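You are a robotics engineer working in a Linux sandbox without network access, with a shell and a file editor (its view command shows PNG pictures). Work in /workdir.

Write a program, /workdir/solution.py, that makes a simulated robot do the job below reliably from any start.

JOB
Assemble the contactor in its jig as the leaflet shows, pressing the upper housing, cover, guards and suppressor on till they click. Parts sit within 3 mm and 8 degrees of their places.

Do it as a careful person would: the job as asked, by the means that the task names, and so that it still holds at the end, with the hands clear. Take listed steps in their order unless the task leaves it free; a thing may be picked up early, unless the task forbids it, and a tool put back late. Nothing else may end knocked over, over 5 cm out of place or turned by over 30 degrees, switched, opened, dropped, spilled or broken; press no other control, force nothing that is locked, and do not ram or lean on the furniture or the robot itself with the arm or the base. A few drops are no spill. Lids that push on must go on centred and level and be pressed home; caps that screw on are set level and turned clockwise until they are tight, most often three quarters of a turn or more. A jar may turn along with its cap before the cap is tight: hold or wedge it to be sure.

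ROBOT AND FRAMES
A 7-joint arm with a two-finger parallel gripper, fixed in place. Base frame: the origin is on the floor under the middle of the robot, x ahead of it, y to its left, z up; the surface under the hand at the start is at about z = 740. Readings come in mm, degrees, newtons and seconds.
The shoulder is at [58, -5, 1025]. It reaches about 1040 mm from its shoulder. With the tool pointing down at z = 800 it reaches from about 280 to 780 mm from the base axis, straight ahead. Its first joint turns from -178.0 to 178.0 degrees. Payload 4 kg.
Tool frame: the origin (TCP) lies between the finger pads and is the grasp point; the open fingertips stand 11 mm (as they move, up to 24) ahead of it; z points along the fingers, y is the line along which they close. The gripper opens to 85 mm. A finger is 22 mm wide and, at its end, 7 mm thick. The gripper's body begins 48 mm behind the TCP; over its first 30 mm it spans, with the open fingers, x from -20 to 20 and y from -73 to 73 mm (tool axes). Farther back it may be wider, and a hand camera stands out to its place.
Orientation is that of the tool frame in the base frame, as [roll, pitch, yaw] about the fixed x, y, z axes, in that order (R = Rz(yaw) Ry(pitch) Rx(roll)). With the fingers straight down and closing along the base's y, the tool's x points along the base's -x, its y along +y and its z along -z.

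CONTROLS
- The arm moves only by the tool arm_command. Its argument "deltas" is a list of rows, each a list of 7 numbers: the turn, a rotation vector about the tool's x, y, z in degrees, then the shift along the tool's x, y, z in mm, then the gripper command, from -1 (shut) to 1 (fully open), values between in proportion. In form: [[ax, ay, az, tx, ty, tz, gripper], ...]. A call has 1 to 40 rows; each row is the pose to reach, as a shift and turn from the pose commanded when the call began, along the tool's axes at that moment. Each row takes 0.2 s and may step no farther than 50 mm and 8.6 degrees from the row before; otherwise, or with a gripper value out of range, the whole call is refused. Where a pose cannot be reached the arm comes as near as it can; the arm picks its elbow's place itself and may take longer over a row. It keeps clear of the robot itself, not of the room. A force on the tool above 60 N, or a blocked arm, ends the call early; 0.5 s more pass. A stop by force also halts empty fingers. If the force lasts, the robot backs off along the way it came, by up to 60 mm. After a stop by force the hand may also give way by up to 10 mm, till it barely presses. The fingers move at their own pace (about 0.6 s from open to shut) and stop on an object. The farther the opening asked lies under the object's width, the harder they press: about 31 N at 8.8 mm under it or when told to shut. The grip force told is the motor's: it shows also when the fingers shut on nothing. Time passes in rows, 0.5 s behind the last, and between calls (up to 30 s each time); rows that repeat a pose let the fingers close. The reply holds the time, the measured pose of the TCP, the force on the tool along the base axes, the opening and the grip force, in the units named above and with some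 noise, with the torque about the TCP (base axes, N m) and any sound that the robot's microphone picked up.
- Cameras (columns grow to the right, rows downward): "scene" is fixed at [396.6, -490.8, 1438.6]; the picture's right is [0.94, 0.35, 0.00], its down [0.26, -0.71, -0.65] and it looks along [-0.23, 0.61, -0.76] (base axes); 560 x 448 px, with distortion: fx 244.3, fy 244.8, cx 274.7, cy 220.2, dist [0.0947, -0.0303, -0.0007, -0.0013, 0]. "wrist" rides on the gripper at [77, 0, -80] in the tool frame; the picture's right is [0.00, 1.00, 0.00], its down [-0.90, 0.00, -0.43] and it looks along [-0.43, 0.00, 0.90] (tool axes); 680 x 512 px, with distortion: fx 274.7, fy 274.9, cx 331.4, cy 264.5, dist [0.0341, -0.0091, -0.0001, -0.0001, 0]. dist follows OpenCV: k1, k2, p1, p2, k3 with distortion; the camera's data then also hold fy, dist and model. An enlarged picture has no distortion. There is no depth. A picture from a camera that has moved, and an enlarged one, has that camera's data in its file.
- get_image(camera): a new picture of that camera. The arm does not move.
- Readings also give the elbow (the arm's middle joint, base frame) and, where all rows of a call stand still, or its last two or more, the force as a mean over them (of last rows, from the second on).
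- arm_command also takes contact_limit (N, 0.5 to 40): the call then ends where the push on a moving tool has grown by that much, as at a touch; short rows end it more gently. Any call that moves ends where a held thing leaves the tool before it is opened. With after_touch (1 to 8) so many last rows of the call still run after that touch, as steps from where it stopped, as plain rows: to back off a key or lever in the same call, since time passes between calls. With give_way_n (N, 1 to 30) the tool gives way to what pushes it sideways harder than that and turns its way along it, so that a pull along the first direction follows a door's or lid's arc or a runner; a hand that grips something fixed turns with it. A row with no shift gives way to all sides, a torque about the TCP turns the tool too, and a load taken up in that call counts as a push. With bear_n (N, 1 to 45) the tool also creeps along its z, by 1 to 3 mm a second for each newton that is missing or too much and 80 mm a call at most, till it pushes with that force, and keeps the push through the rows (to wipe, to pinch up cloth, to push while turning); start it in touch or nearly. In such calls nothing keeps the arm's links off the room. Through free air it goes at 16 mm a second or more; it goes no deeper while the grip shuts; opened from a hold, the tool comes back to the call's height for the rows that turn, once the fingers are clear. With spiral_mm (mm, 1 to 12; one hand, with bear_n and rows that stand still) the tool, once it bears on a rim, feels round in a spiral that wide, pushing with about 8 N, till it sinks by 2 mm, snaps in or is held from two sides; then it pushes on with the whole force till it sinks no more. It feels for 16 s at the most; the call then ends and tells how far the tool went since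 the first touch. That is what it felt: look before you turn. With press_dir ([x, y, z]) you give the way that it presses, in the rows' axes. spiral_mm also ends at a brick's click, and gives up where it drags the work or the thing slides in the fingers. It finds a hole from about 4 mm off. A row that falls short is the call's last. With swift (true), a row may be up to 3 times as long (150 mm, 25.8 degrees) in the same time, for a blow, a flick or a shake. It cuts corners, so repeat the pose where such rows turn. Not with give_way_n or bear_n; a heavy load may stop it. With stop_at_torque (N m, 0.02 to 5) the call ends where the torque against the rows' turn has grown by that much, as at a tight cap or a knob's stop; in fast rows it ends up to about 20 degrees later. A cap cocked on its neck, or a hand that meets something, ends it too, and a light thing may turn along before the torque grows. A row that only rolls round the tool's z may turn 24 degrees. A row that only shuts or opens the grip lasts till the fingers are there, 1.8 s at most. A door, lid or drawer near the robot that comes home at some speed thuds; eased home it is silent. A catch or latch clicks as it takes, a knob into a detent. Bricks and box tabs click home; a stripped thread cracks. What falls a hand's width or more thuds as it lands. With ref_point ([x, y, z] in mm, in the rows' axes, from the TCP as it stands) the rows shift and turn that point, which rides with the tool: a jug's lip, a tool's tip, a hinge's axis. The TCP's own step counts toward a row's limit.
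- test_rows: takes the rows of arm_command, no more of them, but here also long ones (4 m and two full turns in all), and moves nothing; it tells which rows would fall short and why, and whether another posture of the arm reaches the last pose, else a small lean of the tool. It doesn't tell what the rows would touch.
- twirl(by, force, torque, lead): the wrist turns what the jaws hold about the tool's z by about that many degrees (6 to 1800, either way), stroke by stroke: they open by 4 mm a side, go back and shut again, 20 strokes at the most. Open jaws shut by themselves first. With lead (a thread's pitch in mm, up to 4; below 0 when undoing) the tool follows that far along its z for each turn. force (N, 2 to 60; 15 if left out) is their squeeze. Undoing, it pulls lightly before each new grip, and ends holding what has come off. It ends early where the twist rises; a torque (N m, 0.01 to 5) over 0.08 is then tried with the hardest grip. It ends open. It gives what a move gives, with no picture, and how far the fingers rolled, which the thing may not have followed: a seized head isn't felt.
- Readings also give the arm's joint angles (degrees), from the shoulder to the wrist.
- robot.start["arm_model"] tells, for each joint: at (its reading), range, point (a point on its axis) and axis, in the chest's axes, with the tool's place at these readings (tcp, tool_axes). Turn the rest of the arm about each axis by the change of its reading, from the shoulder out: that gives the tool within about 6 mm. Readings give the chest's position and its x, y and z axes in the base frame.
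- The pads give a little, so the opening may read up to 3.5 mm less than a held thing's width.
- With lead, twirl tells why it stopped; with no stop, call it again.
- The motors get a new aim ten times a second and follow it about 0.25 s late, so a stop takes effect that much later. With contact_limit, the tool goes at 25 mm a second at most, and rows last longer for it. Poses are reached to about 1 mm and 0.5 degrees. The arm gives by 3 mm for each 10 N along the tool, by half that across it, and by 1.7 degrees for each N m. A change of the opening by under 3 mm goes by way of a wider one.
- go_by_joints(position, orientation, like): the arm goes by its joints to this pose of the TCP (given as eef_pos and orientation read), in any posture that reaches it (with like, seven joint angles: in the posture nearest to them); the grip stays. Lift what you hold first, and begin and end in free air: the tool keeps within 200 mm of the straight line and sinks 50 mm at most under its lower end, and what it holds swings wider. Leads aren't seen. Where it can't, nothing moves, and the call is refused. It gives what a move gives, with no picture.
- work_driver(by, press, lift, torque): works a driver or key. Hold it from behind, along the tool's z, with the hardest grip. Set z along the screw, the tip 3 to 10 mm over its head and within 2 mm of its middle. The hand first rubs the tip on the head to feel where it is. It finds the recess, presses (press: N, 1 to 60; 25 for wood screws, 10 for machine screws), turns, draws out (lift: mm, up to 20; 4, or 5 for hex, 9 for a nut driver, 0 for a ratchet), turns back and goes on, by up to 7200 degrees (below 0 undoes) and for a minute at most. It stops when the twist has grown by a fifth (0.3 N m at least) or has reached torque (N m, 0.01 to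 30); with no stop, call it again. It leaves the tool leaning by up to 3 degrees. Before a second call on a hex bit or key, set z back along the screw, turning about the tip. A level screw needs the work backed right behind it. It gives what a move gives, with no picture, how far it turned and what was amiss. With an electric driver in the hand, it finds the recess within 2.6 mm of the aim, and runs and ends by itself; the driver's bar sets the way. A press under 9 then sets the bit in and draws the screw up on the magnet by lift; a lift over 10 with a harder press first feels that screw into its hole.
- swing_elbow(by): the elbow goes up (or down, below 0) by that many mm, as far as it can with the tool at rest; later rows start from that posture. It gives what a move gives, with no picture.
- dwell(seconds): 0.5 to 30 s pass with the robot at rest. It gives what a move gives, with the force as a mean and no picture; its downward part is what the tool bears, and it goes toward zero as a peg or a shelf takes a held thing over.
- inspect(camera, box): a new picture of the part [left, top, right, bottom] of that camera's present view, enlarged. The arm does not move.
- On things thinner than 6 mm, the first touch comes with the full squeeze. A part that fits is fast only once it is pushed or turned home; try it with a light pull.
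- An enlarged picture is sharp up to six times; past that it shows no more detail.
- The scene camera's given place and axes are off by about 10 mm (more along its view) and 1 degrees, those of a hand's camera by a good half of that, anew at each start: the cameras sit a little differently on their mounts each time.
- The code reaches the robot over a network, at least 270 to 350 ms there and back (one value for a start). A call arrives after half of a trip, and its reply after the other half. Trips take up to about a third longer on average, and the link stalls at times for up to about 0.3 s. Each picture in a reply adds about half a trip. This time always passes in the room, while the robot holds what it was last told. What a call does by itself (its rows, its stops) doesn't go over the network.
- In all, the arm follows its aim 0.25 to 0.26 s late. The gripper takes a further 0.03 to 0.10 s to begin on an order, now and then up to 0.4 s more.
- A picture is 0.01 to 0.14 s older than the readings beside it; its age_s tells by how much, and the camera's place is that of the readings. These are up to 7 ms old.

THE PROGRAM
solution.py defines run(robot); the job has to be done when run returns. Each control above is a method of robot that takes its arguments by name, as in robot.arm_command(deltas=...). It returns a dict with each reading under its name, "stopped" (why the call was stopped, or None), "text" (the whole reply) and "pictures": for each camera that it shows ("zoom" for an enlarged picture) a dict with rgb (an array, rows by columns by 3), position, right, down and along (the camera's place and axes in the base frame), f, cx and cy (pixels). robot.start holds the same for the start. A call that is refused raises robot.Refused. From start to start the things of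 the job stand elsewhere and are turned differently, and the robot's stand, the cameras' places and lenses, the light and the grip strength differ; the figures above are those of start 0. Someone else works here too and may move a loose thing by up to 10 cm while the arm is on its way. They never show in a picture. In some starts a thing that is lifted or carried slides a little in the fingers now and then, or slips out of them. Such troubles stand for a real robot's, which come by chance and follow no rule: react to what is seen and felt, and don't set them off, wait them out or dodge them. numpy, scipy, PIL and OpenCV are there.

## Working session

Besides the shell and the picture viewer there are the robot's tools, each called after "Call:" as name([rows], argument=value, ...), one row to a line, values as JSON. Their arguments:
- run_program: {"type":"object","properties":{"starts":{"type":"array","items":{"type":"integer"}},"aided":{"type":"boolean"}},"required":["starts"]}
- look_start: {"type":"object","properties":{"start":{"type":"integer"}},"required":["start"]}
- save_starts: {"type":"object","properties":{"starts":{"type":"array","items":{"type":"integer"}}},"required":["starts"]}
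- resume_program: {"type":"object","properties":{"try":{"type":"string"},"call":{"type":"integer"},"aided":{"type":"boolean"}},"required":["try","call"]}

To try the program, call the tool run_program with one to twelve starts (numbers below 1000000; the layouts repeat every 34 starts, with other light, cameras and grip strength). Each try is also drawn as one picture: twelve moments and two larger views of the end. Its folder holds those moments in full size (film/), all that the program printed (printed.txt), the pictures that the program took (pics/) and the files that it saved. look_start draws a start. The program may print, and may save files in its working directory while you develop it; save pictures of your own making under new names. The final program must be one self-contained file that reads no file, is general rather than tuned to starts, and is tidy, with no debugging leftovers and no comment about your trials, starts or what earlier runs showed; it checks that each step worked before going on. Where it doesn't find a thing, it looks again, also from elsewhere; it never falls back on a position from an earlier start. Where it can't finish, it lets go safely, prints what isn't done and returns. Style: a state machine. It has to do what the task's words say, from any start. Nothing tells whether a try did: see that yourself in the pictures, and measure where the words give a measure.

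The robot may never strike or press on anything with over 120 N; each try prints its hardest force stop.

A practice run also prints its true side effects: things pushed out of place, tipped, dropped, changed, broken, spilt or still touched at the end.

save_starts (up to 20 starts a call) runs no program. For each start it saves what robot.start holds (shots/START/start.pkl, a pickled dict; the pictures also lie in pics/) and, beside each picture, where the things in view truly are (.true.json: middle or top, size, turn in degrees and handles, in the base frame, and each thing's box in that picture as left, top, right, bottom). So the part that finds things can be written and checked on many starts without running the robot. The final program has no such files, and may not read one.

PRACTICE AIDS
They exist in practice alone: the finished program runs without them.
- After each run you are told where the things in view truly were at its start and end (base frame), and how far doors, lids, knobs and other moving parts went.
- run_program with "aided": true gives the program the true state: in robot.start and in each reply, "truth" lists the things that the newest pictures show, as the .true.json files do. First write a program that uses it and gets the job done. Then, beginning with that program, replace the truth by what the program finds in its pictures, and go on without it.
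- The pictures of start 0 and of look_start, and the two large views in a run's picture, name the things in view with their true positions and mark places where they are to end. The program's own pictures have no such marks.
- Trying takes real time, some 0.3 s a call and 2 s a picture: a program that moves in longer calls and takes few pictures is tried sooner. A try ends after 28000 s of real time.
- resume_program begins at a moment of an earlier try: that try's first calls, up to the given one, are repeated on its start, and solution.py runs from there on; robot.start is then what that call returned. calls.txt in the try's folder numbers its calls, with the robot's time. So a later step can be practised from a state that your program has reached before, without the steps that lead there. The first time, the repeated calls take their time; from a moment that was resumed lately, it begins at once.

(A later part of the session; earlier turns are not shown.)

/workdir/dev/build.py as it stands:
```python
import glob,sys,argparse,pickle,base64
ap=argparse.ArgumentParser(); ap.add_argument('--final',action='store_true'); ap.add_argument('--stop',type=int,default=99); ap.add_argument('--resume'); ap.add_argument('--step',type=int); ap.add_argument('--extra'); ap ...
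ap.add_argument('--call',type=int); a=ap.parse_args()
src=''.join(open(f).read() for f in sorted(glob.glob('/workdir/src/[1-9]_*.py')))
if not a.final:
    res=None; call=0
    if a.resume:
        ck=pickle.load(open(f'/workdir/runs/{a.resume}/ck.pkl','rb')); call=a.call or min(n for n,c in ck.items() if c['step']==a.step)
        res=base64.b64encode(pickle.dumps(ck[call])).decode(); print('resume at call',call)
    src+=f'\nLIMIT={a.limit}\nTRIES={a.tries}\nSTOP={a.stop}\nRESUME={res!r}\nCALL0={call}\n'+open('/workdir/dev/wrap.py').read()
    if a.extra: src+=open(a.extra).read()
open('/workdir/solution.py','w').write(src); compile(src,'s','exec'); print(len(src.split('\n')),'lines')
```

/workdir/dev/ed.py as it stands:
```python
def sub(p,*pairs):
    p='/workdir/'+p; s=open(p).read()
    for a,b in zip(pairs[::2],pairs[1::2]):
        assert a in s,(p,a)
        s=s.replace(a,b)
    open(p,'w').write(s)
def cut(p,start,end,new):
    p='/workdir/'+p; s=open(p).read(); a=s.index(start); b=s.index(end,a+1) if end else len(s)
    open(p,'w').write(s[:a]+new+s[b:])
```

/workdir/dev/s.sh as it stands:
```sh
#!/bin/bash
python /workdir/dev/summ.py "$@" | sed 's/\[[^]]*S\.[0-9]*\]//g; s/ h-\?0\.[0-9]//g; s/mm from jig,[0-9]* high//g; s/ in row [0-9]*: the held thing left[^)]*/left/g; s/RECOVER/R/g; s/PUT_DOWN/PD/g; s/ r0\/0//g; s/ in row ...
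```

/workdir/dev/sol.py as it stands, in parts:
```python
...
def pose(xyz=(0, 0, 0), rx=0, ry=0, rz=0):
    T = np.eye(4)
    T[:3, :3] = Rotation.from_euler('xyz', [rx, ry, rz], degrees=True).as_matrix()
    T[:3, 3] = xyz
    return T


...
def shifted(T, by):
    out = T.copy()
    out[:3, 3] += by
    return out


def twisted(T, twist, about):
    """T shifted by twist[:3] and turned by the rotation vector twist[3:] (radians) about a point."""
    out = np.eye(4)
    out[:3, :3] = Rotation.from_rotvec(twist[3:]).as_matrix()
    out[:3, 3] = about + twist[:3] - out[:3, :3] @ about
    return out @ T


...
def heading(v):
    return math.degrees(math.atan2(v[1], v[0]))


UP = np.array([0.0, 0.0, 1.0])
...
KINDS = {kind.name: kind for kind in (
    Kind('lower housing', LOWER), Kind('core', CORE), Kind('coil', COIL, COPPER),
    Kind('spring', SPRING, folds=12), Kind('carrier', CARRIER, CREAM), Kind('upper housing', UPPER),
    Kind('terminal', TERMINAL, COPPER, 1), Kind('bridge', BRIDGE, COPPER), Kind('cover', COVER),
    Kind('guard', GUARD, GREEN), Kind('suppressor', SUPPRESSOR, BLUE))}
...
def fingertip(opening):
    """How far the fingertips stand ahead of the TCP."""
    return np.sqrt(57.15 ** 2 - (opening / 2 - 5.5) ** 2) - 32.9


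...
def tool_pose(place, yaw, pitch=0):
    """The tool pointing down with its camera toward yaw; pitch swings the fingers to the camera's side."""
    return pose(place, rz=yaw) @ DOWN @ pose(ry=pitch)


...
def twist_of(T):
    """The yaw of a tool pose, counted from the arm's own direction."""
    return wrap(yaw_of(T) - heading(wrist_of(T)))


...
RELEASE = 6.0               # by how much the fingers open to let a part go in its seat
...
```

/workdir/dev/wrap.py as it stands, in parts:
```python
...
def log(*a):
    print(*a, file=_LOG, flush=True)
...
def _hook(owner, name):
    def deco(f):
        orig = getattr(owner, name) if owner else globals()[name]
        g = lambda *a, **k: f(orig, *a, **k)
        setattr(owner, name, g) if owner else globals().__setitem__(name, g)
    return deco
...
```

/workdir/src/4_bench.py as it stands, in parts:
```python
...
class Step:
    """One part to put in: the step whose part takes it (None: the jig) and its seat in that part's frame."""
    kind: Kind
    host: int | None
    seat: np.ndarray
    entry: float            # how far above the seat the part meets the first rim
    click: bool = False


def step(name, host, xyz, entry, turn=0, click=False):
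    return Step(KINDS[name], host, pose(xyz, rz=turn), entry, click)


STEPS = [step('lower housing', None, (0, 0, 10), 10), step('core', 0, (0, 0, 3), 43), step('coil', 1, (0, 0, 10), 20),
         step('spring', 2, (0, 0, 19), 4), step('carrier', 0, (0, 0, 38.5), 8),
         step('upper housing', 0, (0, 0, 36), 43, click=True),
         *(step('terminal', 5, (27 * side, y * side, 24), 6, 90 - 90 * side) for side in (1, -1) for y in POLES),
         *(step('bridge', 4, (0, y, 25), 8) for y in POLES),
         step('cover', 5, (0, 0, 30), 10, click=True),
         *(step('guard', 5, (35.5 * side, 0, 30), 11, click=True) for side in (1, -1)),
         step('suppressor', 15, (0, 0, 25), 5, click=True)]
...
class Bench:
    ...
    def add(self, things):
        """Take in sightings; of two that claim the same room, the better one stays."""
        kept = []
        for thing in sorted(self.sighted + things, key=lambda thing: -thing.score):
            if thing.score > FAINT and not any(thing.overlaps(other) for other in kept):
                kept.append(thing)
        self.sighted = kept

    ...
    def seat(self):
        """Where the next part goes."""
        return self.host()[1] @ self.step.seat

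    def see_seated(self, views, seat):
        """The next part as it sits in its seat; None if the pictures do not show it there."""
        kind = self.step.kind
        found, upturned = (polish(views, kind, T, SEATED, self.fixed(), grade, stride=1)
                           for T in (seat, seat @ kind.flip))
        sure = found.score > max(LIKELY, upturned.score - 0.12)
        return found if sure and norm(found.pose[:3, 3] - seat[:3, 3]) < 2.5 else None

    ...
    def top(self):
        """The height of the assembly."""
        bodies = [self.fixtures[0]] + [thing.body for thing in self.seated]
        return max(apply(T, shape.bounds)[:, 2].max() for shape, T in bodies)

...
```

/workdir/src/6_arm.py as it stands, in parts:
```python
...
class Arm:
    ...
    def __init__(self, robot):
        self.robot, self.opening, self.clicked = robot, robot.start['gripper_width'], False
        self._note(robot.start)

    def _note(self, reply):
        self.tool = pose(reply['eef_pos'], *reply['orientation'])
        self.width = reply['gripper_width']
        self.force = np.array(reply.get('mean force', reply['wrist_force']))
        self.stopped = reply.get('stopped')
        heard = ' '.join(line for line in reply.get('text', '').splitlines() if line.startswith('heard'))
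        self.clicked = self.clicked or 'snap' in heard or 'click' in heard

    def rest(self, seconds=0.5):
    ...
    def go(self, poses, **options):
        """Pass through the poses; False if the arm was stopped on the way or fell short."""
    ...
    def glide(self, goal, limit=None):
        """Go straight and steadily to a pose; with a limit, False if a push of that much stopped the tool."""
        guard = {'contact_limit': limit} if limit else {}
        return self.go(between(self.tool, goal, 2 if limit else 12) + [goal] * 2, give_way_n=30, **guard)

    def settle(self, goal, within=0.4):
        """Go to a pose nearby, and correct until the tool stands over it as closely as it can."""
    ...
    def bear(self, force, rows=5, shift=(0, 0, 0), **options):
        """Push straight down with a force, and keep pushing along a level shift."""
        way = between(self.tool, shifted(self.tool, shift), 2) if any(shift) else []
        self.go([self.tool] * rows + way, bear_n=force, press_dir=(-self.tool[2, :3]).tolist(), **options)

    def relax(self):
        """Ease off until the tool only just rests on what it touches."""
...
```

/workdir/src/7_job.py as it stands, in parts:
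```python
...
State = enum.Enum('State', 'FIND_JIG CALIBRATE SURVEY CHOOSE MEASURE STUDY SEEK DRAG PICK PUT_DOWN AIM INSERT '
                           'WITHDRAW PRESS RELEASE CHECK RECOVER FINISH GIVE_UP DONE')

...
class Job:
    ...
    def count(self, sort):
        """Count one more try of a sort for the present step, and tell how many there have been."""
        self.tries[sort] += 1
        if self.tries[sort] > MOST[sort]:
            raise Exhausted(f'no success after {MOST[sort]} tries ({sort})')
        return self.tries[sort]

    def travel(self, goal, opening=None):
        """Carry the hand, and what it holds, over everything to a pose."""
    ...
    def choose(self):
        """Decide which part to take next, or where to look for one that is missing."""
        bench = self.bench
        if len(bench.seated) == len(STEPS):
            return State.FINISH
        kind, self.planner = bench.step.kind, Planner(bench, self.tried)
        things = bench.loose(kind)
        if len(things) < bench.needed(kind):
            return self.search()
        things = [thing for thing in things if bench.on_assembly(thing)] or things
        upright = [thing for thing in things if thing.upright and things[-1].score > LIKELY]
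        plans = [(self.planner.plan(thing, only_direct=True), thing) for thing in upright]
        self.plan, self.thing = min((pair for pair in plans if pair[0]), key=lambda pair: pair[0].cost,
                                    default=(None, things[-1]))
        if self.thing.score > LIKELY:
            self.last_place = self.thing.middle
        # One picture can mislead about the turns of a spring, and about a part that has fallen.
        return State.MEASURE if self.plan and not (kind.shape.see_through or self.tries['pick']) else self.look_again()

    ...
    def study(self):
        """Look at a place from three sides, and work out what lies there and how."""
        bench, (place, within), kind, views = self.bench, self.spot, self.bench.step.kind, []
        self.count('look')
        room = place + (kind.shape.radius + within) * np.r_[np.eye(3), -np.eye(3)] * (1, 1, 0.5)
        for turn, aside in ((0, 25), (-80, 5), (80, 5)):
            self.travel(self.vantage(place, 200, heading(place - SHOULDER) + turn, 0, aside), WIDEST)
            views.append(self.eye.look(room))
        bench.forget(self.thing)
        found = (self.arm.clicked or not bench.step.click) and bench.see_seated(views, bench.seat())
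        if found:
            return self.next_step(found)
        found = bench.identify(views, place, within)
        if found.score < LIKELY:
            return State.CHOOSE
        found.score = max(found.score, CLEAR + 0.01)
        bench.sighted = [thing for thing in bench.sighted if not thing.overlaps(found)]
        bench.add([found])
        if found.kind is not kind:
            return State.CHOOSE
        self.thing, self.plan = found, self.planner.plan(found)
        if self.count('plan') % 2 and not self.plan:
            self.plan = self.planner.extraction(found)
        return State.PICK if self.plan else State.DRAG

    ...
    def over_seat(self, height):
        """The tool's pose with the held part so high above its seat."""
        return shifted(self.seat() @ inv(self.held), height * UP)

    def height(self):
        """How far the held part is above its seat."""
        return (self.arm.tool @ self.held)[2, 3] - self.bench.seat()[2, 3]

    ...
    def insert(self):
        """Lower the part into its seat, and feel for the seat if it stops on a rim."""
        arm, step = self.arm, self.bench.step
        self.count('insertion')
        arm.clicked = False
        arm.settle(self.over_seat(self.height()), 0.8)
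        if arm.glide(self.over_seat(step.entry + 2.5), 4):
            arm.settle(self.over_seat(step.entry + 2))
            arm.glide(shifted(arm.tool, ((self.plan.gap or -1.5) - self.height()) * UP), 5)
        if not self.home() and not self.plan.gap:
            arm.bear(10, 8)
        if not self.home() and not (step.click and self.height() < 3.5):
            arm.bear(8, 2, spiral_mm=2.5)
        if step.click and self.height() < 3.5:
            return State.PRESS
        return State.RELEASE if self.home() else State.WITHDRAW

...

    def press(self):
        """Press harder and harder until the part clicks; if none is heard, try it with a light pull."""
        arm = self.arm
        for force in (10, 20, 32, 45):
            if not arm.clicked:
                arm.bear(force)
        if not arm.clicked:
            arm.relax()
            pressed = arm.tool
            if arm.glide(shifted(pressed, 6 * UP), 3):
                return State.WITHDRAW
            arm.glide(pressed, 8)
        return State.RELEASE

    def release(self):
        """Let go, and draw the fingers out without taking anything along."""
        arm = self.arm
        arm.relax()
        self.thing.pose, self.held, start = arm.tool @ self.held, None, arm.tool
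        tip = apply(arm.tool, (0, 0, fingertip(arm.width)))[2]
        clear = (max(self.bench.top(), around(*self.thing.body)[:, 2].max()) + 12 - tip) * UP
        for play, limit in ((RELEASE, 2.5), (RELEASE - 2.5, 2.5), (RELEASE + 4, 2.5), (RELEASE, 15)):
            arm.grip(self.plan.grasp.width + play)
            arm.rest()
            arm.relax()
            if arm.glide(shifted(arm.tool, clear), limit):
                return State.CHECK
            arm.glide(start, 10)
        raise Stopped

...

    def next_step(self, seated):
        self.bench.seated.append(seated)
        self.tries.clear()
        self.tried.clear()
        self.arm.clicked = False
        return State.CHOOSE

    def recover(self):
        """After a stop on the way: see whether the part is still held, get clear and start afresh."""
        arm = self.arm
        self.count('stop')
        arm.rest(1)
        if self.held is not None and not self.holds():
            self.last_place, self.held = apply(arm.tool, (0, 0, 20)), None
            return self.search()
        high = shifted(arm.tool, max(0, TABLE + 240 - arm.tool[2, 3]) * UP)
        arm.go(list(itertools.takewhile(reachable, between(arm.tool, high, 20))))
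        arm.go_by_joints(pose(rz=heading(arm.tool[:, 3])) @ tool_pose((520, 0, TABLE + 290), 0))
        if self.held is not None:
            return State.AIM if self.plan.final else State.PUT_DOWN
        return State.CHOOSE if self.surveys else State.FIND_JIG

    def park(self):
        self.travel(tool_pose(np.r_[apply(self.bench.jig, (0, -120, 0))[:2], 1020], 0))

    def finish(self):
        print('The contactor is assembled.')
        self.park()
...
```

```bash
cd /workdir && cp -r src dev/src_031 && cd dev && python - <<'E'
from ed import *
sub('src/6_arm.py',
"""        self.robot, self.opening, self.clicked = robot, robot.start['gripper_width'], False
""","""        self.robot, self.opening = robot, robot.start['gripper_width']
        self.clicks = 0         # catches heard to take, less those heard to let go
""",
"""        self.clicked = self.clicked or 'snap' in heard or 'click' in heard
""","""        self.clicks += heard.count('snap') + heard.count('click') - heard.count('pop')
""")
sub('src/4_bench.py',
"""    click: bool = False


def step(name, host, xyz, entry, turn=0, click=False):
    return Step(KINDS[name], host, pose(xyz, rz=turn), entry, click)
""","""    click: bool
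    berth: float            # how far aside, along the host's x, the part comes down as far as that rim


def step(name, host, xyz, entry, turn=0, click=False, berth=0):
    return Step(KINDS[name], host, pose(xyz, rz=turn), entry, click, berth)
""",
"11, click=True) for side","11, click=True, berth=2 * side) for side",
"""    def see_seated(self""","""    def berth(self, step):
        \"\"\"The shift that keeps a part clear of what stands beside its seat.\"\"\"
        return step.berth * self.seated[step.host].pose[:3, 0] if step.berth else np.zeros(3)

    def see_seated(self""")
sub('src/7_job.py',
"""'WITHDRAW PRESS RELEASE CHECK RECOVER""","""'WITHDRAW PRESS RELEASE CHECK RELATCH RECOVER""",
"""        bench = self.bench
        if len(bench.seated) == len(STEPS):
""","""        bench = self.bench
        if self.arm.clicks < 0:
            return State.RELATCH
        if len(bench.seated) == len(STEPS):
""",
"(self.arm.clicked or not bench.step.click)","(self.arm.clicks > 0 or not bench.step.click)",
"""        arm, step = self.arm, self.bench.step
        self.count('insertion')
        arm.clicked = False
        arm.settle(self.over_seat(self.height()), 0.8)
        if arm.glide(self.over_seat(step.entry + 2.5), 4):
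""","""        arm, step, berth = self.arm, self.bench.step, self.bench.berth(self.bench.step)
        self.count('insertion')
        arm.settle(shifted(self.over_seat(self.height()), berth), 0.8)
        if arm.glide(shifted(self.over_seat(step.entry + 2.5), berth), 4):
""")
cut('src/7_job.py',"    def press(self):","    def release(self):",
'''    def press(self):
        """Press harder and harder until the part clicks; if none is heard, try it with a light pull."""
        arm, berth = self.arm, self.bench.berth(self.bench.step)
        for force, inward in ((10, 0), (10, 1), (20, 0), (32, 0)):
            if arm.clicks < 1:
                arm.bear(force, shift=-inward * berth)
        if arm.clicks < 1:
            arm.relax()
            pressed = arm.tool
            arm.glide(shifted(pressed, 4 * UP))
            if arm.force[2] > -2:
                return State.WITHDRAW
            arm.glide(pressed, 8)
        return State.RELEASE

''')
cut('src/7_job.py',"    def next_step(self","    def recover(self):",
'''    def next_step(self, seated):
        self.arm.clicks = min(self.arm.clicks - self.bench.step.click, 0)
        self.bench.seated.append(seated)
        self.tries.clear()
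        self.tried.clear()
        return State.CHOOSE

    def relatch(self):
        """A click is owing: press with the fingertips on the parts that have catches, the last one first."""
        arm, bench = self.arm, self.bench
        for step, thing in reversed(list(zip(STEPS, bench.seated))):
            if step.click and arm.clicks < 0:
                opening = 2 * thing.kind.shape.bounds[1, 1] - 8
                place = np.r_[(thing.middle + 2 * bench.berth(step))[:2], bench.top() + 10 + fingertip(opening)]
                above = min((tool_pose(place, heading(thing.pose[:, 0]) + turn) for turn in (0, 180)),
                            key=lambda T: abs(twist_of(T)))
                self.travel(above, opening)
                arm.settle(above, 0.8)
                arm.glide(shifted(above, -45 * UP), 5)
                arm.bear(25)
                arm.glide(above)
        if arm.clicks < 0:
            print('One catch was not heard to take, though its part is in place and has been pressed.')
        arm.clicks = 0
        return State.CHOOSE

''')
E
cat > popx.py <<'E'

# practice only: break a latch on purpose, to try the recovery
_POPPED = set()
@_hook(Job, 'release')
def _(orig, s):
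    n = len(s.bench.seated); arm = s.arm
    if s.bench.step.click and n not in _POPPED and arm.clicks > 0:
        _POPPED.add(n); arm.relax(); T0 = arm.tool; log('TWIST')
        c = (T0 @ s.held)[:3, 3]
        for a in (2, 3.5, 5, 6.5, 8):
            if arm.clicks > 0:
                arm.go([twisted(T0, np.radians([0, 0, 0, 0, 0, a]), c)] * 3, give_way_n=30)
        arm.glide(T0); arm.settle(T0)
        log('TWISTED', arm.clicks)
        if arm.clicks > 0: arm.clicks -= 1; log('FAKE POP')
    return orig(s)
E
cd .. && python dev/build.py --tries 99 --limit 20000 --extra dev/popx.py && cat dev/summ.py
```

```text
2157 lines
import sys,re,glob
# one line per run: per part: states beyond the nominal ones, final height, scores
for pat in sys.argv[1:]:
  for d in sorted(glob.glob(f'/workdir/runs/{pat}*'),key=lambda d:int(d.split('start')[-1])):
    L=open(d+'/log.txt').read().split('\n'); out=[]; cur=None; h=None; ev=[]; sc=[]
    for l in L:
        m=re.match(r'== (\w+) step (\w+) ?([a-z ]*) \(',l)
        if m:
            st=m.group(1)
            if st=='RELEASE': ev.append('h%s'%h)
            elif st not in('CHOOSE','MEASURE','PICK','AIM','INSERT','CHECK','PRESS','STUDY','FIND_JIG','CALIBRATE'): ev.append(st)
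            continue
        m=re.search(r'part \[\s*(\S+)\s+(\S+)\s+(\S+)\s*\]',l)
        if m: h='%.1f'%float(m.group(3))
        if 'spiral_mm' in l: ev.append('spiral')
        elif "'bear_n'" in l and "'bear_n': 2}" not in l: ev.append('b'+re.search(r"'bear_n': (\d+)",l).group(1))
        if 'heard' in l: ev.append(re.search(r'heard: ([^|]*)',l).group(1).strip().replace('a ','')[:12])
        if 'stopped' in l and 'as much as was asked' not in l: ev.append('STOP(%s)'%l.split('stopped')[1][:50])
        if l.startswith('relocated'): sc.append(re.search(r' (\d\.\d\d) ',l).group(1)[1:])
        if l.startswith('studied'): m=re.match(r'studied (\w{3})[a-z ]* (\S+) rest (\d) tilt (\d+)',l); ev.append('%s%s r%s/%s'%(m.group(1),m.group(2)[1:],m.group(3),m.group(4)))
        if l.startswith('DROP'): ev.append(l.strip())
        if l.startswith('held'):
            s=[float(x) for x in re.search(r'slid \[([^\]]*)\]',l).group(1).split()]; r=[float(x) for x in re.search(r'\] \[([^\]]*)\]',l).group(1).split()]
            sc.append('H'+re.search(r'grade (\S+)',l).group(1)[1:])
            if max(map(abs,s))>1 or max(map(abs,r))>3: ev.append('SLID%s/%.0f'%([round(x,1) for x in s],max(r,key=abs)))
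        if l.startswith('seated'):
            m=re.match(r'seated ([a-z ]+) (\S+)',l); out.append('%s[%s S%s] %s'%(m.group(1)[:4],' '.join(sc),m.group(2)[1:],' '.join(ev))); ev=[]; sc=[]
    print('##',d.split('/')[-1],'; '.join(out),'|| left:',' '.join(sc),' '.join(ev))
```

```bash
cd /workdir && sed -i 's/for a in (2, 3.5, 5, 6.5, 8):/for a in (2, 3.5, 5):/' dev/popx.py && python dev/build.py --tries 99 --limit 20000 --extra dev/popx.py
```

```text
2157 lines
```

Call:
run_program(starts=[23,45,53])

```text
start 23: the program ran to its end; ended at 1286 s after 570 calls; force stops 0; side effects: none; picture: runs/033_start23/film.png
truly, at the start (base frame, mm): lower housing middle [402.0, 234.0, 763.0], turned 11.0 degrees; magnet core middle [486.0, 431.0, 755.0], turned -39.0 degrees; copper coil middle [312.0, 283.0, 751.0], turned -115.0 degrees; return spring middle [694.0, 36.0, 747.0], turned 115.0 degrees; contact carrier middle [728.0, 395.0, 757.0], turned -146.0 degrees; brass terminal middle [702.0, -192.0, 748.0], turned -83.0 degrees; brass terminal middle [739.0, -33.0, 748.0], turned 36.0 degrees; brass terminal middle [485.0, 195.0, 748.0], turned 3.0 degrees; brass terminal middle [510.0, 81.0, 748.0], turned -12.0 degrees; brass terminal middle [608.0, -198.0, 748.0], turned 8.0 degrees; brass terminal middle [739.0, -149.0, 748.0], turned 2.0 degrees; contact bridge middle [690.0, -91.0, 751.0], turned -79.0 degrees; contact bridge middle [675.0, -38.0, 751.0], turned -56.0 degrees; contact bridge middle [585.0, 264.0, 751.0], turned 25.0 degrees; upper housing middle [683.0, 286.0, 758.0], turned 89.0 degrees; arc cover middle [602.0, -53.0, 755.0], turned -118.0 degrees
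truly, at the end (base frame, mm): lower housing middle [595.0, 124.0, 773.0], turned -90.0 degrees; brass terminal middle [596.0, 97.0, 819.0], turned -90.0 degrees; brass terminal middle [596.0, 151.0, 819.0], turned 90.0 degrees; brass terminal middle [610.0, 97.0, 819.0], turned -90.0 degrees; brass terminal middle [581.0, 97.0, 819.0], turned -90.0 degrees; brass terminal middle [581.0, 151.0, 819.0], turned 90.0 degrees; brass terminal middle [611.0, 151.0, 819.0], turned 90.0 degrees; upper housing middle [595.0, 124.0, 804.0], turned 90.0 degrees; arc cover middle [595.0, 124.0, 831.0], turned -90.0 degrees; finger guard middle [595.0, 159.0, 826.0], turned 90.0 degrees; finger guard middle [596.0, 89.0, 826.0], turned 90.0 degrees; surge suppressor middle [595.0, 124.0, 851.0], turned -90.0 degrees; leaflet middle [882.0, 123.0, 873.0], turned -90.0 degrees
One catch was not heard to take, though its part is in place and has been pressed.
The contactor is assembled.
dev: 19 seated, 570 calls, 1241s

start 45: the program ran to its end; ended at 1661 s after 693 calls; force stops 0; side effects: none; picture: runs/033_start45/film.png
truly, at the start (base frame, mm): lower housing middle [448.0, 334.0, 763.0], turned 169.0 degrees; magnet core middle [545.0, 298.0, 755.0], turned 58.0 degrees; copper coil middle [792.0, 218.0, 751.0], turned 127.0 degrees; return spring middle [611.0, 35.0, 747.0], turned 28.0 degrees; contact carrier middle [719.0, 283.0, 757.0], turned -24.0 degrees; brass terminal middle [794.0, -179.0, 748.0], turned 161.0 degrees; brass terminal middle [479.0, 70.0, 748.0], turned 25.0 degrees; brass terminal middle [650.0, 354.0, 748.0], turned -30.0 degrees; brass terminal middle [672.0, 82.0, 748.0], turned -16.0 degrees; brass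 terminal middle [399.0, 65.0, 748.0], turned -6.0 degrees; brass terminal middle [597.0, -177.0, 748.0], turned 88.0 degrees; contact bridge middle [524.0, 144.0, 751.0], turned -107.0 degrees; contact bridge middle [756.0, -11.0, 751.0], turned -79.0 degrees; contact bridge middle [788.0, -76.0, 751.0], turned -9.0 degrees; upper housing middle [602.0, 422.0, 758.0], turned 10.0 degrees; arc cover middle [528.0, 217.0, 755.0], turned -65.0 degrees
truly, at the end (base frame, mm): lower housing middle [645.0, 174.0, 773.0], turned 90.0 degrees; brass terminal middle [660.0, 147.0, 819.0], turned -90.0 degrees; brass terminal middle [660.0, 201.0, 819.0], turned 90.0 degrees; brass terminal middle [630.0, 147.0, 819.0], turned -90.0 degrees; brass terminal middle [645.0, 147.0, 819.0], turned -90.0 degrees; brass terminal middle [630.0, 201.0, 819.0], turned 90.0 degrees; brass terminal middle [645.0, 200.0, 819.0], turned 90.0 degrees; upper housing middle [645.0, 174.0, 804.0], turned 90.0 degrees; arc cover middle [645.0, 174.0, 831.0], turned -90.0 degrees; finger guard middle [645.0, 209.0, 826.0], turned 90.0 degrees; finger guard middle [645.0, 139.0, 826.0], turned 91.0 degrees; surge suppressor middle [645.0, 174.0, 851.0], turned 90.0 degrees; leaflet middle [932.0, 173.0, 873.0], turned -90.0 degrees
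One catch was not heard to take, though its part is in place and has been pressed.
One catch was not heard to take, though its part is in place and has been pressed.
The contactor is assembled.
dev: 19 seated, 693 calls, 1559s

start 53: the program ran to its end; ended at 2051 s after 634 calls; force stops 0; side effects: none; picture: runs/033_start53/film.png
truly, at the start (base frame, mm): lower housing middle [406.0, 55.0, 763.0], turned 89.0 degrees; magnet core middle [477.0, 207.0, 755.0], turned -112.0 degrees; copper coil middle [538.0, 89.0, 751.0], turned 144.0 degrees; return spring middle [576.0, 325.0, 747.0], turned 100.0 degrees; contact carrier middle [791.0, 259.0, 757.0], turned 41.0 degrees; brass terminal middle [635.0, -203.0, 748.0], turned 109.0 degrees; brass terminal middle [600.0, 88.0, 748.0], turned 23.0 degrees; brass terminal middle [703.0, -150.0, 748.0], turned 11.0 degrees; brass terminal middle [742.0, -239.0, 748.0], turned -177.0 degrees; brass terminal middle [294.0, -191.0, 748.0], turned 51.0 degrees; brass terminal middle [335.0, -152.0, 748.0], turned 120.0 degrees; contact bridge middle [727.0, -292.0, 751.0], turned 76.0 degrees; contact bridge middle [674.0, 21.0, 751.0], turned -98.0 degrees; contact bridge middle [542.0, -150.0, 751.0], turned 172.0 degrees; upper housing middle [638.0, 155.0, 758.0], turned 167.0 degrees; arc cover middle [494.0, -35.0, 755.0], turned 152.0 degrees
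truly, at the end (base frame, mm): lower housing middle [618.0, 142.0, 763.0], turned -154.0 degrees; copper coil middle [618.0, 142.0, 765.0], turned -154.0 degrees; return spring middle [618.0, 142.0, 780.0], turned 91.0 degrees; contact carrier middle [618.0, 142.0, 795.0], turned 26.0 degrees; brass terminal middle [635.0, -203.0, 748.0], turned 109.0 degrees; brass terminal middle [611.0, -32.0, 755.0], turned -94.0 degrees; brass terminal middle [615.0, -57.0, 765.0], turned -128.0 degrees; brass terminal middle [742.0, -239.0, 748.0], turned -177.0 degrees; brass terminal middle [294.0, -191.0, 748.0], turned 51.0 degrees; brass terminal middle [335.0, -152.0, 748.0], turned 120.0 degrees; contact bridge middle [727.0, -292.0, 751.0], turned 76.0 degrees; contact bridge middle [674.0, 21.0, 751.0], turned -98.0 degrees; contact bridge middle [542.0, -150.0, 751.0], turned 172.0 degrees; upper housing middle [618.0, 142.0, 794.0], turned -154.0 degrees; arc cover middle [494.0, -35.0, 755.0], turned 152.0 degrees; finger guard middle [654.0, -264.0, 749.0], turned -119.0 degrees
One catch was not heard to take, though its part is in place and has been pressed.
Stopped: no success after 40 tries (look). Not put in: 6 x terminal, 3 x bridge, 1 x cover, 2 x guard, 1 x suppressor
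dev: 6 seated, 634 calls, 2282s
```

```bash
cd /workdir && dev/s.sh 033 | cut -c1-1500; head -60 runs/033_start53/log.txt | cut -c1-220
```

```text
## 033_start23 lowe SURVEY low.65; core SLID[-0.5, -0.1, 4.1]/-0; coil; spri spr.41 r1/0 SEEK spr.75; carr h1.1; uppe b10 snap pop; term RELATCH snap b25 STOP(left); term; term h3.4; term; term; term SLID[0.7, -0.0, 2.0]/0 h1.3; brid; brid; brid; cove snap pop; guar RELATCH snap b25 STOP(left) snap pop; guar RELATCH b25 STOP(left) b25 STOP(left) b25 snap pop; supp RELATCH snap b25 STOP(left) snap pop, snap pop || left:  RELATCH b25 snap b25 pop STOP(left) b25 STOP(left) snap, snap b25 STOP(left) FINISH
## 033_start45 lowe SURVEY low.62; core; coil coi.70 PD coi.71 h1.5; spri spr.77; carr; uppe b10 snap; term RELATCH b25 STOP(left); term; term h2.8; term; term; term ter.69 PD ter.71 h2.5; brid; brid; brid bri.73 PD bri.72; cove b10 snap pop; guar RELATCH snap b25 snap pop; guar RELATCH b25 STOP(left) b25 STOP(left) R RELATCH b25 STOP(left) b25 STOP(left) R RELATCH b25 STOP(left) b25 STOP(left) R RELATCH b25 STOP(left) b25 STOP(left) b25 snap snap pop pop; supp RELATCH b25 STOP(left) b25 STOP(left) snap, snap b25 STOP(left) R snap pop || left:  RELATCH b25 b25 pop STOP(left) b25 STOP(left) snap, snap b25 STOP(left) FINISH
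## 033_start53 lowe SURVEY; core h1.0; coil; spri spr.75; carr; uppe b10 snap pop snap || left: .71 RELATCH b25 STOP(left) R R R R R R R R R R SEEK ter.00 ter.30 ter.28 r4/0 ter.31 r3/0 SEEK bri.26 bri.66 ter.25 r4/0 ter.36 r1/0 ter.00 ter.00 SURVEY ter.59 ter.71 h-2.1 ter.00 ter.26 ter.28 r4/0 sup.25 r4/0 ter.19 r2/0 sup.25 r4/0 SEEK ter.29 r4/0 bri.68 sup.33 r5/0 sup.26 r5/0 ter.00 ter.00 SURVEY ter.27 ter.24 ter.29 r4/0 ter.27 r1/0 GIVE_UP
== FIND_JIG step None  (0s)
   1 t8 go_0  [ 560.2    0.5 1080.6] r[-179.9  -20.2    0. ] F [0.6, -0.7, -0.8] w 85.3 g0 
   2 t9 arm1  [ 560.2    0.4 1080.5] r[-179.9  -20.2    0. ] F [0.34, -0.26, 0.12] w 85.3 g0 
   4 inspect [60, 60, 620, 380]
== CALIBRATE step 0 lower housing (10s)
   5 t15 arm7  [ -2.51 -75.79 158.98] r[-180.     0.3   87.4] F [-0.3, 0.4, 0.0] w 85.3 g0 
   7 inspect [190, 18, 461, 222]
   8 t21 arm12  [  3.06  -0.2  144.01] r[179.9   0.    7.4] F [-0.3, 0.2, -0.2] w 85.3 g0 
   10 inspect [207, 126, 476, 329]
   11 t25 arm11  [  1.96  -1.9  145.31] r[180.   -0.1 -62.8] F [0.5, -0.1, 0.4] w 85.3 g0 
   13 inspect [192, 117, 480, 333]
   14 t31 arm12  [-15.12   0.97 236.61] r[-180.   -19.9   -2.7] F [-0.2, -1.1, -0.3] w 85.3 g0 
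   16 inspect [239, 193, 421, 330]
   17 t37 arm18  [ -0.53 -34.11 134.44] r[179.8 -24.8  87.7] F [-0.2, -0.4, 0.3] w 85.3 g0 
   19 inspect [221, 183, 436, 344]
   20 t43 arm15  [ -2.24  -0.61 144.61] r[-179.7    0.1  167.3] F [-0.5, -0.1, 0.1] w 85.3 g0 
   22 inspect [178, 117, 463, 331]
   23 t48 arm11  [ -0.54  -2.1  145.11] r[-180.     0.1 -122.4] F [-0.1, -0.1, -0.7] w 85.3 g0 
   25 inspect [179, 109, 479, 335]
calibrated ('[ 74.53   2.32 -70.78] r[-25.8   0.2  90.2]', '[595.02 -26.8  740.79] r[  0.   0. -90.]', '0.60') from [598.03 -24.06 746.29] r[  0.1  -0.  -90. ]
calibrated ('[ 74.49   3.6  -70.75] r[-25.8  -0.1  90.3]', '[595.01 -26.8  740.75] r[  0.    0.  -90.1]', '0.29') from [595.02 -26.8  740.79] r[  0.   0. -90.]
   26 t58 arm24  [ -1.02 -66.91 309.75] r[178.1 -19.3  93.8] F [-0.4, 0.4, -0.7] w 85.3 g0 
   27 t59 arm1  [  0.09 -69.31 340.15] r[180.  -20.   87.9] F [0.4, 0.6, 0.1] w 85.3 g0 
   29 inspect [60, 60, 620, 380]
== SURVEY step 0 lower housing (49s)
   30 t64 arm10  [-250.43   98.86  247.35] r[179.7  -9.4  89.9] F [-0.2, 0.3, -0.5] w 85.3 g0 
   32 inspect [161, 57, 501, 313]
   33 t69 arm8  [ -2.94 102.29 245.95] r[-179.7   -9.4   90. ] F [0.5, 0.8, 1.4] w 85.3 g0 
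   35 inspect [161, 57, 501, 313]
   36 t73 arm8  [247.07  97.91 247.55] r[-179.7   -9.4   90. ] F [0.5, 0.4, 0.1] w 85.3 g0 
   38 inspect [161, 57, 501, 313]
   39 t77 arm6  [247.72 -92.98 246.85] r[179.8  -9.7  90. ] F [0.0, -0.2, 0.1] w 85.3 g0 
   41 inspect [161, 57, 501, 313]
   42 t81 arm8  [ -4.68 -96.02 248.85] r[179.7  -9.5  90. ] F [0.8, 0.2, -0.2] w 85.3 g0 
   44 inspect [161, 57, 501, 313]
   45 t86 arm8  [-252.68  -93.94  248.55] r[-179.6   -9.8   90.1] F [0.3, 0.1, 0.4] w 85.3 g0 
   47 inspect [161, 57, 501, 313]
   48 t90 arm6  [-251.32 -293.44  249.15] r[-179.9   -9.6   90. ] F [0.4, 0.0, 0.4] w 85.3 g0 
   50 inspect [161, 57, 501, 313]
   51 t94 arm8  [  -3.08 -243.71  255.05] r[179.9   0.4  89.9] F [0.1, 1.0, -0.1] w 85.3 g0 
   53 inspect [161, 57, 501, 313]
   54 t99 arm8  [ 246.58 -289.59  249.65] r[180.   -9.4  90.3] F [0.6, -0.2, 0.2] w 85.3 g0 
   56 inspect [161, 57, 501, 313]
read 98s leaflet [ -0.42 184.14  -0.09] r[-0.  -0.1  0.1]
   lower housing 1 0.69[406,55 r0]
   core 1 0.70[476,207 r0]
   coil 1 0.75[537,88 r0]
   spring 1 0.76[576,325 r0]
   carrier 1 0.69[791,258 r0]
   upper housing 1 0.66[638,155 r0]
   terminal 6 0.78[703,-149 r0] 0.72[294,-189 r0] 0.70[742,-238 r0] 0.69[335,-151 r0] 0.65[600,87 r0] 0.64[635,-202 r0]
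   bridge 3 0.73[542,-150 r0] 0.69[673,20 r0] 0.68[727,-291 r0]
   cover 1 0.76[493,-34 r0]
   guard 2 0.77[654,-263 r0] 0.70[418,-363 r0]
   suppressor 1 0.73[751,-34 r3]
== CHOOSE step 0 lower housing (194s)
== MEASURE step 0 lower housing (194s)
   57 t135 arm11  [ -81.85 -190.82   77.95] r[180.   -0.1  89.7] F [0.1, -0.6, -0.7] w 82.4 g0 
   59 inspect [201, 195, 444, 378]
relocated lower housing 0.63 [405.75  54.87 740.7 ] r[-0.2 -0.2 89.3] moved [-0.52 -0.68  0.05] 
```

View /workdir/runs/033_start53/film.png

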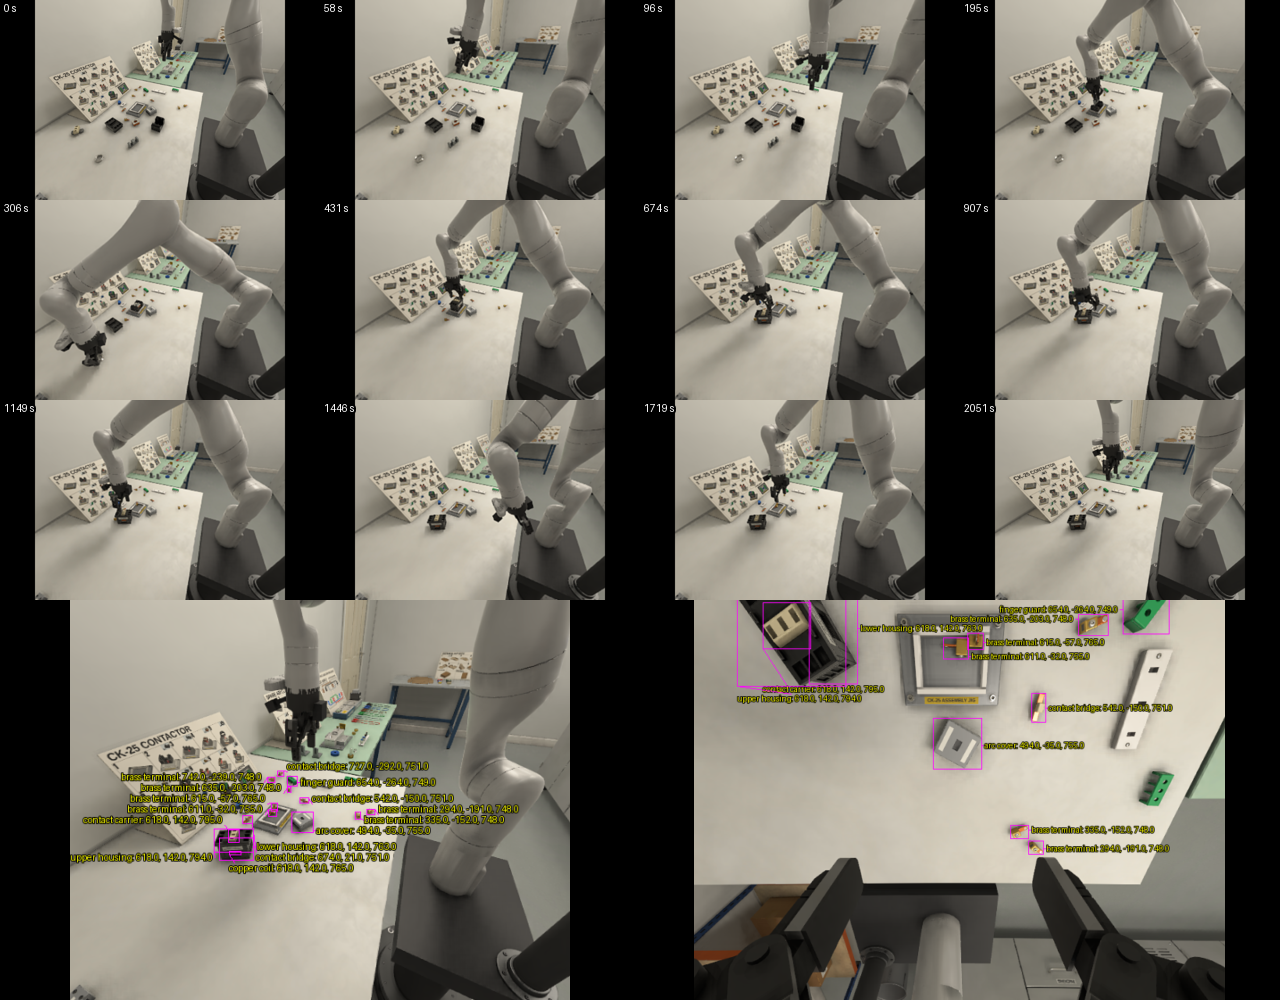

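```bash
cd /workdir && awk '/^== INSERT step 5/{p=1} p&&n++<62' runs/033_start53/log.txt | cut -c1-250
```

```text
== INSERT step 5 upper housing (443s)
   176 t409 arm3  part [ 0.13  0.04 46.03] r[ 0.1 -0.   0.2] F [0.24, 0.08, -0.4] w 53.8 g32 
   177 t410 arm3 {'contact_limit': 4} part [ 0.03  0.24 44.93] r[ 0.1 -0.  -0.3] F [0.0, -0.04, -0.39] w 53.8 g32 
   178 t416 arm26 {'contact_limit': 5} part [-0.46 -0.43  0.83] r[-0.  -0.  -0.3] F [-0.67, -0.3, 3.44] w 53.8 g32 
== PRESS step 5 upper housing (453s)
   179 t418 arm5 {'bear_n': 10} part [-0.29 -0.33  0.13] r[-0.  -0.1 -0.3] F [-1.78, -0.01, 7.8] w 53.8 g31 heard: snap
== RELEASE step 5 upper housing (456s)
   180 t421 arm8 {'bear_n': 2} part [-0.36 -0.33  0.13] r[-0.  -0.  -0.3] F [-0.54, -0.14, 2.74] w 53.8 g32 
TWIST
   181 t422 arm3  part [-0.5   0.17  0.03] r[-0.  -0.1  1.5] F [-0.86, -0.23, 2.51] w 53.8 g32 heard: pop
   182 t424 arm3  part [-0.16 -0.23  0.13] r[-0. -0. -0.] F [-1.12, -0.31, 3.2] w 53.8 g32 heard: snap
TWISTED 1
FAKE POP
   183 t425 arm1  [-0.2   0.49 82.85] r[179.6   0.    0.1] F [-0.03, -0.14, 0.1] w 60.5 g0 
   185 t431 arm18 {'contact_limit': 2.5} [ -0.5    0.69 113.35] r[179.6   0.    0.1] F [0.02, 0.07, 0.36] w 60.5 g0 
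== CHECK step 5 upper housing (467s)
   186 t432 arm1  [ -0.61   0.79 138.35] r[179.6   0.    0.1] F [0.0, -0.4, -0.5] w 85.2 g0 
   188 inspect [203, 176, 445, 358]
seated upper housing 0.81 off [-0.07 -0.22 -0.33] r[-0.  -0.1  0.3] in jig [-0.13  0.32 45.76] r[  -0.     0.1 -179.5] 
== CHOOSE step 6 terminal (471s)
== RELATCH step 6 terminal (471s)
   189 t435 arm1  [  0.1    0.69 113.75] r[-179.9   -0.2    0.5] F [-0.1, -0.6, -0.6] w 46.2 g0 
   190 t438 arm25 {'contact_limit': 5} [  0.8    0.59 100.15] r[-180.    -0.3    0.5] F [0.7, -0.1, 1.1] w 46.7 g1 stopped in row 10: the force on the tool changed by as much as was asked; the commanded pose now lies on the row's line, as far along a
   191 t440 arm5 {'bear_n': 25} [ 0.69  2.39 96.15] r[179.7  -0.2   0.4] F [-3.07, 0.24, 19.29] w 47.9 g7 
   192 t442 arm4  [ 0.6  -1.71 97.05] r[-179.8   -0.1    0.4] F [0.73, 0.18, -0.86] w 56.4 g3 stopped in row 4: the held thing left the tool; the commanded pose is now the measured one
== CHOOSE step 6 terminal (479s)
== MEASURE step 6 terminal (480s)
   193 t448 arm18  [-112.93   20.44  104.75] r[178.5  -0.3 114.4] F [0.3, -7.5, 26.6] w 40.1 g32 
== RECOVER step 6 terminal (488s)
   195 t452 arm7  [-116.13   16.74  219.05] r[-179.9    0.1  114.4] F [1.0, 0.2, -3.6] w 40.1 g32 
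   196 t454 go_0  [-101.3   -81.04  289.25] r[180.    0.1  98.3] F [-0.3, -0.5, -3.8] w 40.1 g31 
== CHOOSE step 6 terminal (497s)
== MEASURE step 6 terminal (499s)
   197 t458 arm8  [-120.13   17.93  104.45] r[-179.9   -0.5  114.6] F [-4.4, -0.7, 28.6] w 40.1 g31 
== RECOVER step 6 terminal (504s)
   199 t462 arm7  [-119.42   15.33  219.05] r[-179.9   -0.1  114.5] F [0.0, -0.4, -4.1] w 40.1 g32 
   200 t464 go_0  [-104.7   -80.85  288.85] r[-179.9    0.2   98.7] F [-0.8, -0.2, -4.2] w 40.1 g32 
== CHOOSE step 6 terminal (513s)
== MEASURE step 6 terminal (514s)
   201 t468 arm8  [-118.23   18.53  104.65] r[179.8  -0.5 114.6] F [-5.7, -2.1, 29.2] w 40.1 g31 
== RECOVER step 6 terminal (519s)
   203 t472 arm7  [-119.22   15.43  219.15] r[179.8  -0.1 114.5] F [0.0, 0.2, -4.9] w 40.1 g32 
   204 t474 go_0  [-104.7   -81.35  289.45] r[-179.9    0.    98.8] F [0.3, 1.5, -3.9] w 40.1 g32 
== CHOOSE step 6 terminal (527s)
== MEASURE step 6 terminal (529s)
   205 t479 arm8  [-118.03   17.83  104.65] r[179.8  -0.5 114.6] F [-6.4, -0.9, 29.5] w 40.1 g31 
== RECOVER step 6 terminal (536s)
   207 t483 arm7  [-118.03   16.33  217.75] r[179.8   0.1 114.6] F [-0.4, -0.5, -4.4] w 40.1 g32 
   208 t485 go_0  [-103.    -80.75  289.05] r[179.7   0.2  98.9] F [0.7, -0.4, -4.0] w 40.1 g32 
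== CHOOSE step 6 terminal (544s)
== MEASURE step 6 terminal (547s)
   209 t490 arm8  [-119.63   17.33  104.85] r[-179.7   -1.   114.2] F [-5.5, -2.2, 28.6] w 40.1 g32 
== RECOVER step 6 terminal (553s)
   211 t494 arm7  [-119.23   16.43  220.55] r[-179.7   -0.4  114.2] F [-0.2, 0.1, -3.9] w 40.1 g33 
   212 t495 go_0  [-104.1   -80.75  288.75] r[-179.7   -0.1   98.6] F [0.0, 0.2, -4.6] w 40.1 g32 
== CHOOSE step 6 terminal (562s)
== MEASURE step 6 terminal (564s)
   213 t500 arm8  [-119.03   17.03  104.45] r[179.5  -0.9 114.3] F [-7.4, -2.6, 29.7] w 39.6 g32 
== RECOVER step 6 terminal (570s)
   215 t504 arm7  [-118.23   16.73  219.05] r[179.7   0.2 114.6] F [0.7, 0.2, -3.6] w 39.6 g31 
   216 t505 go_0  [-103.7   -80.65  289.55] r[180.    0.2  98.8] F [0.4, 0.1, -3.8] w 39.6 g32 
== CHOOSE step 6 terminal (579s)
```

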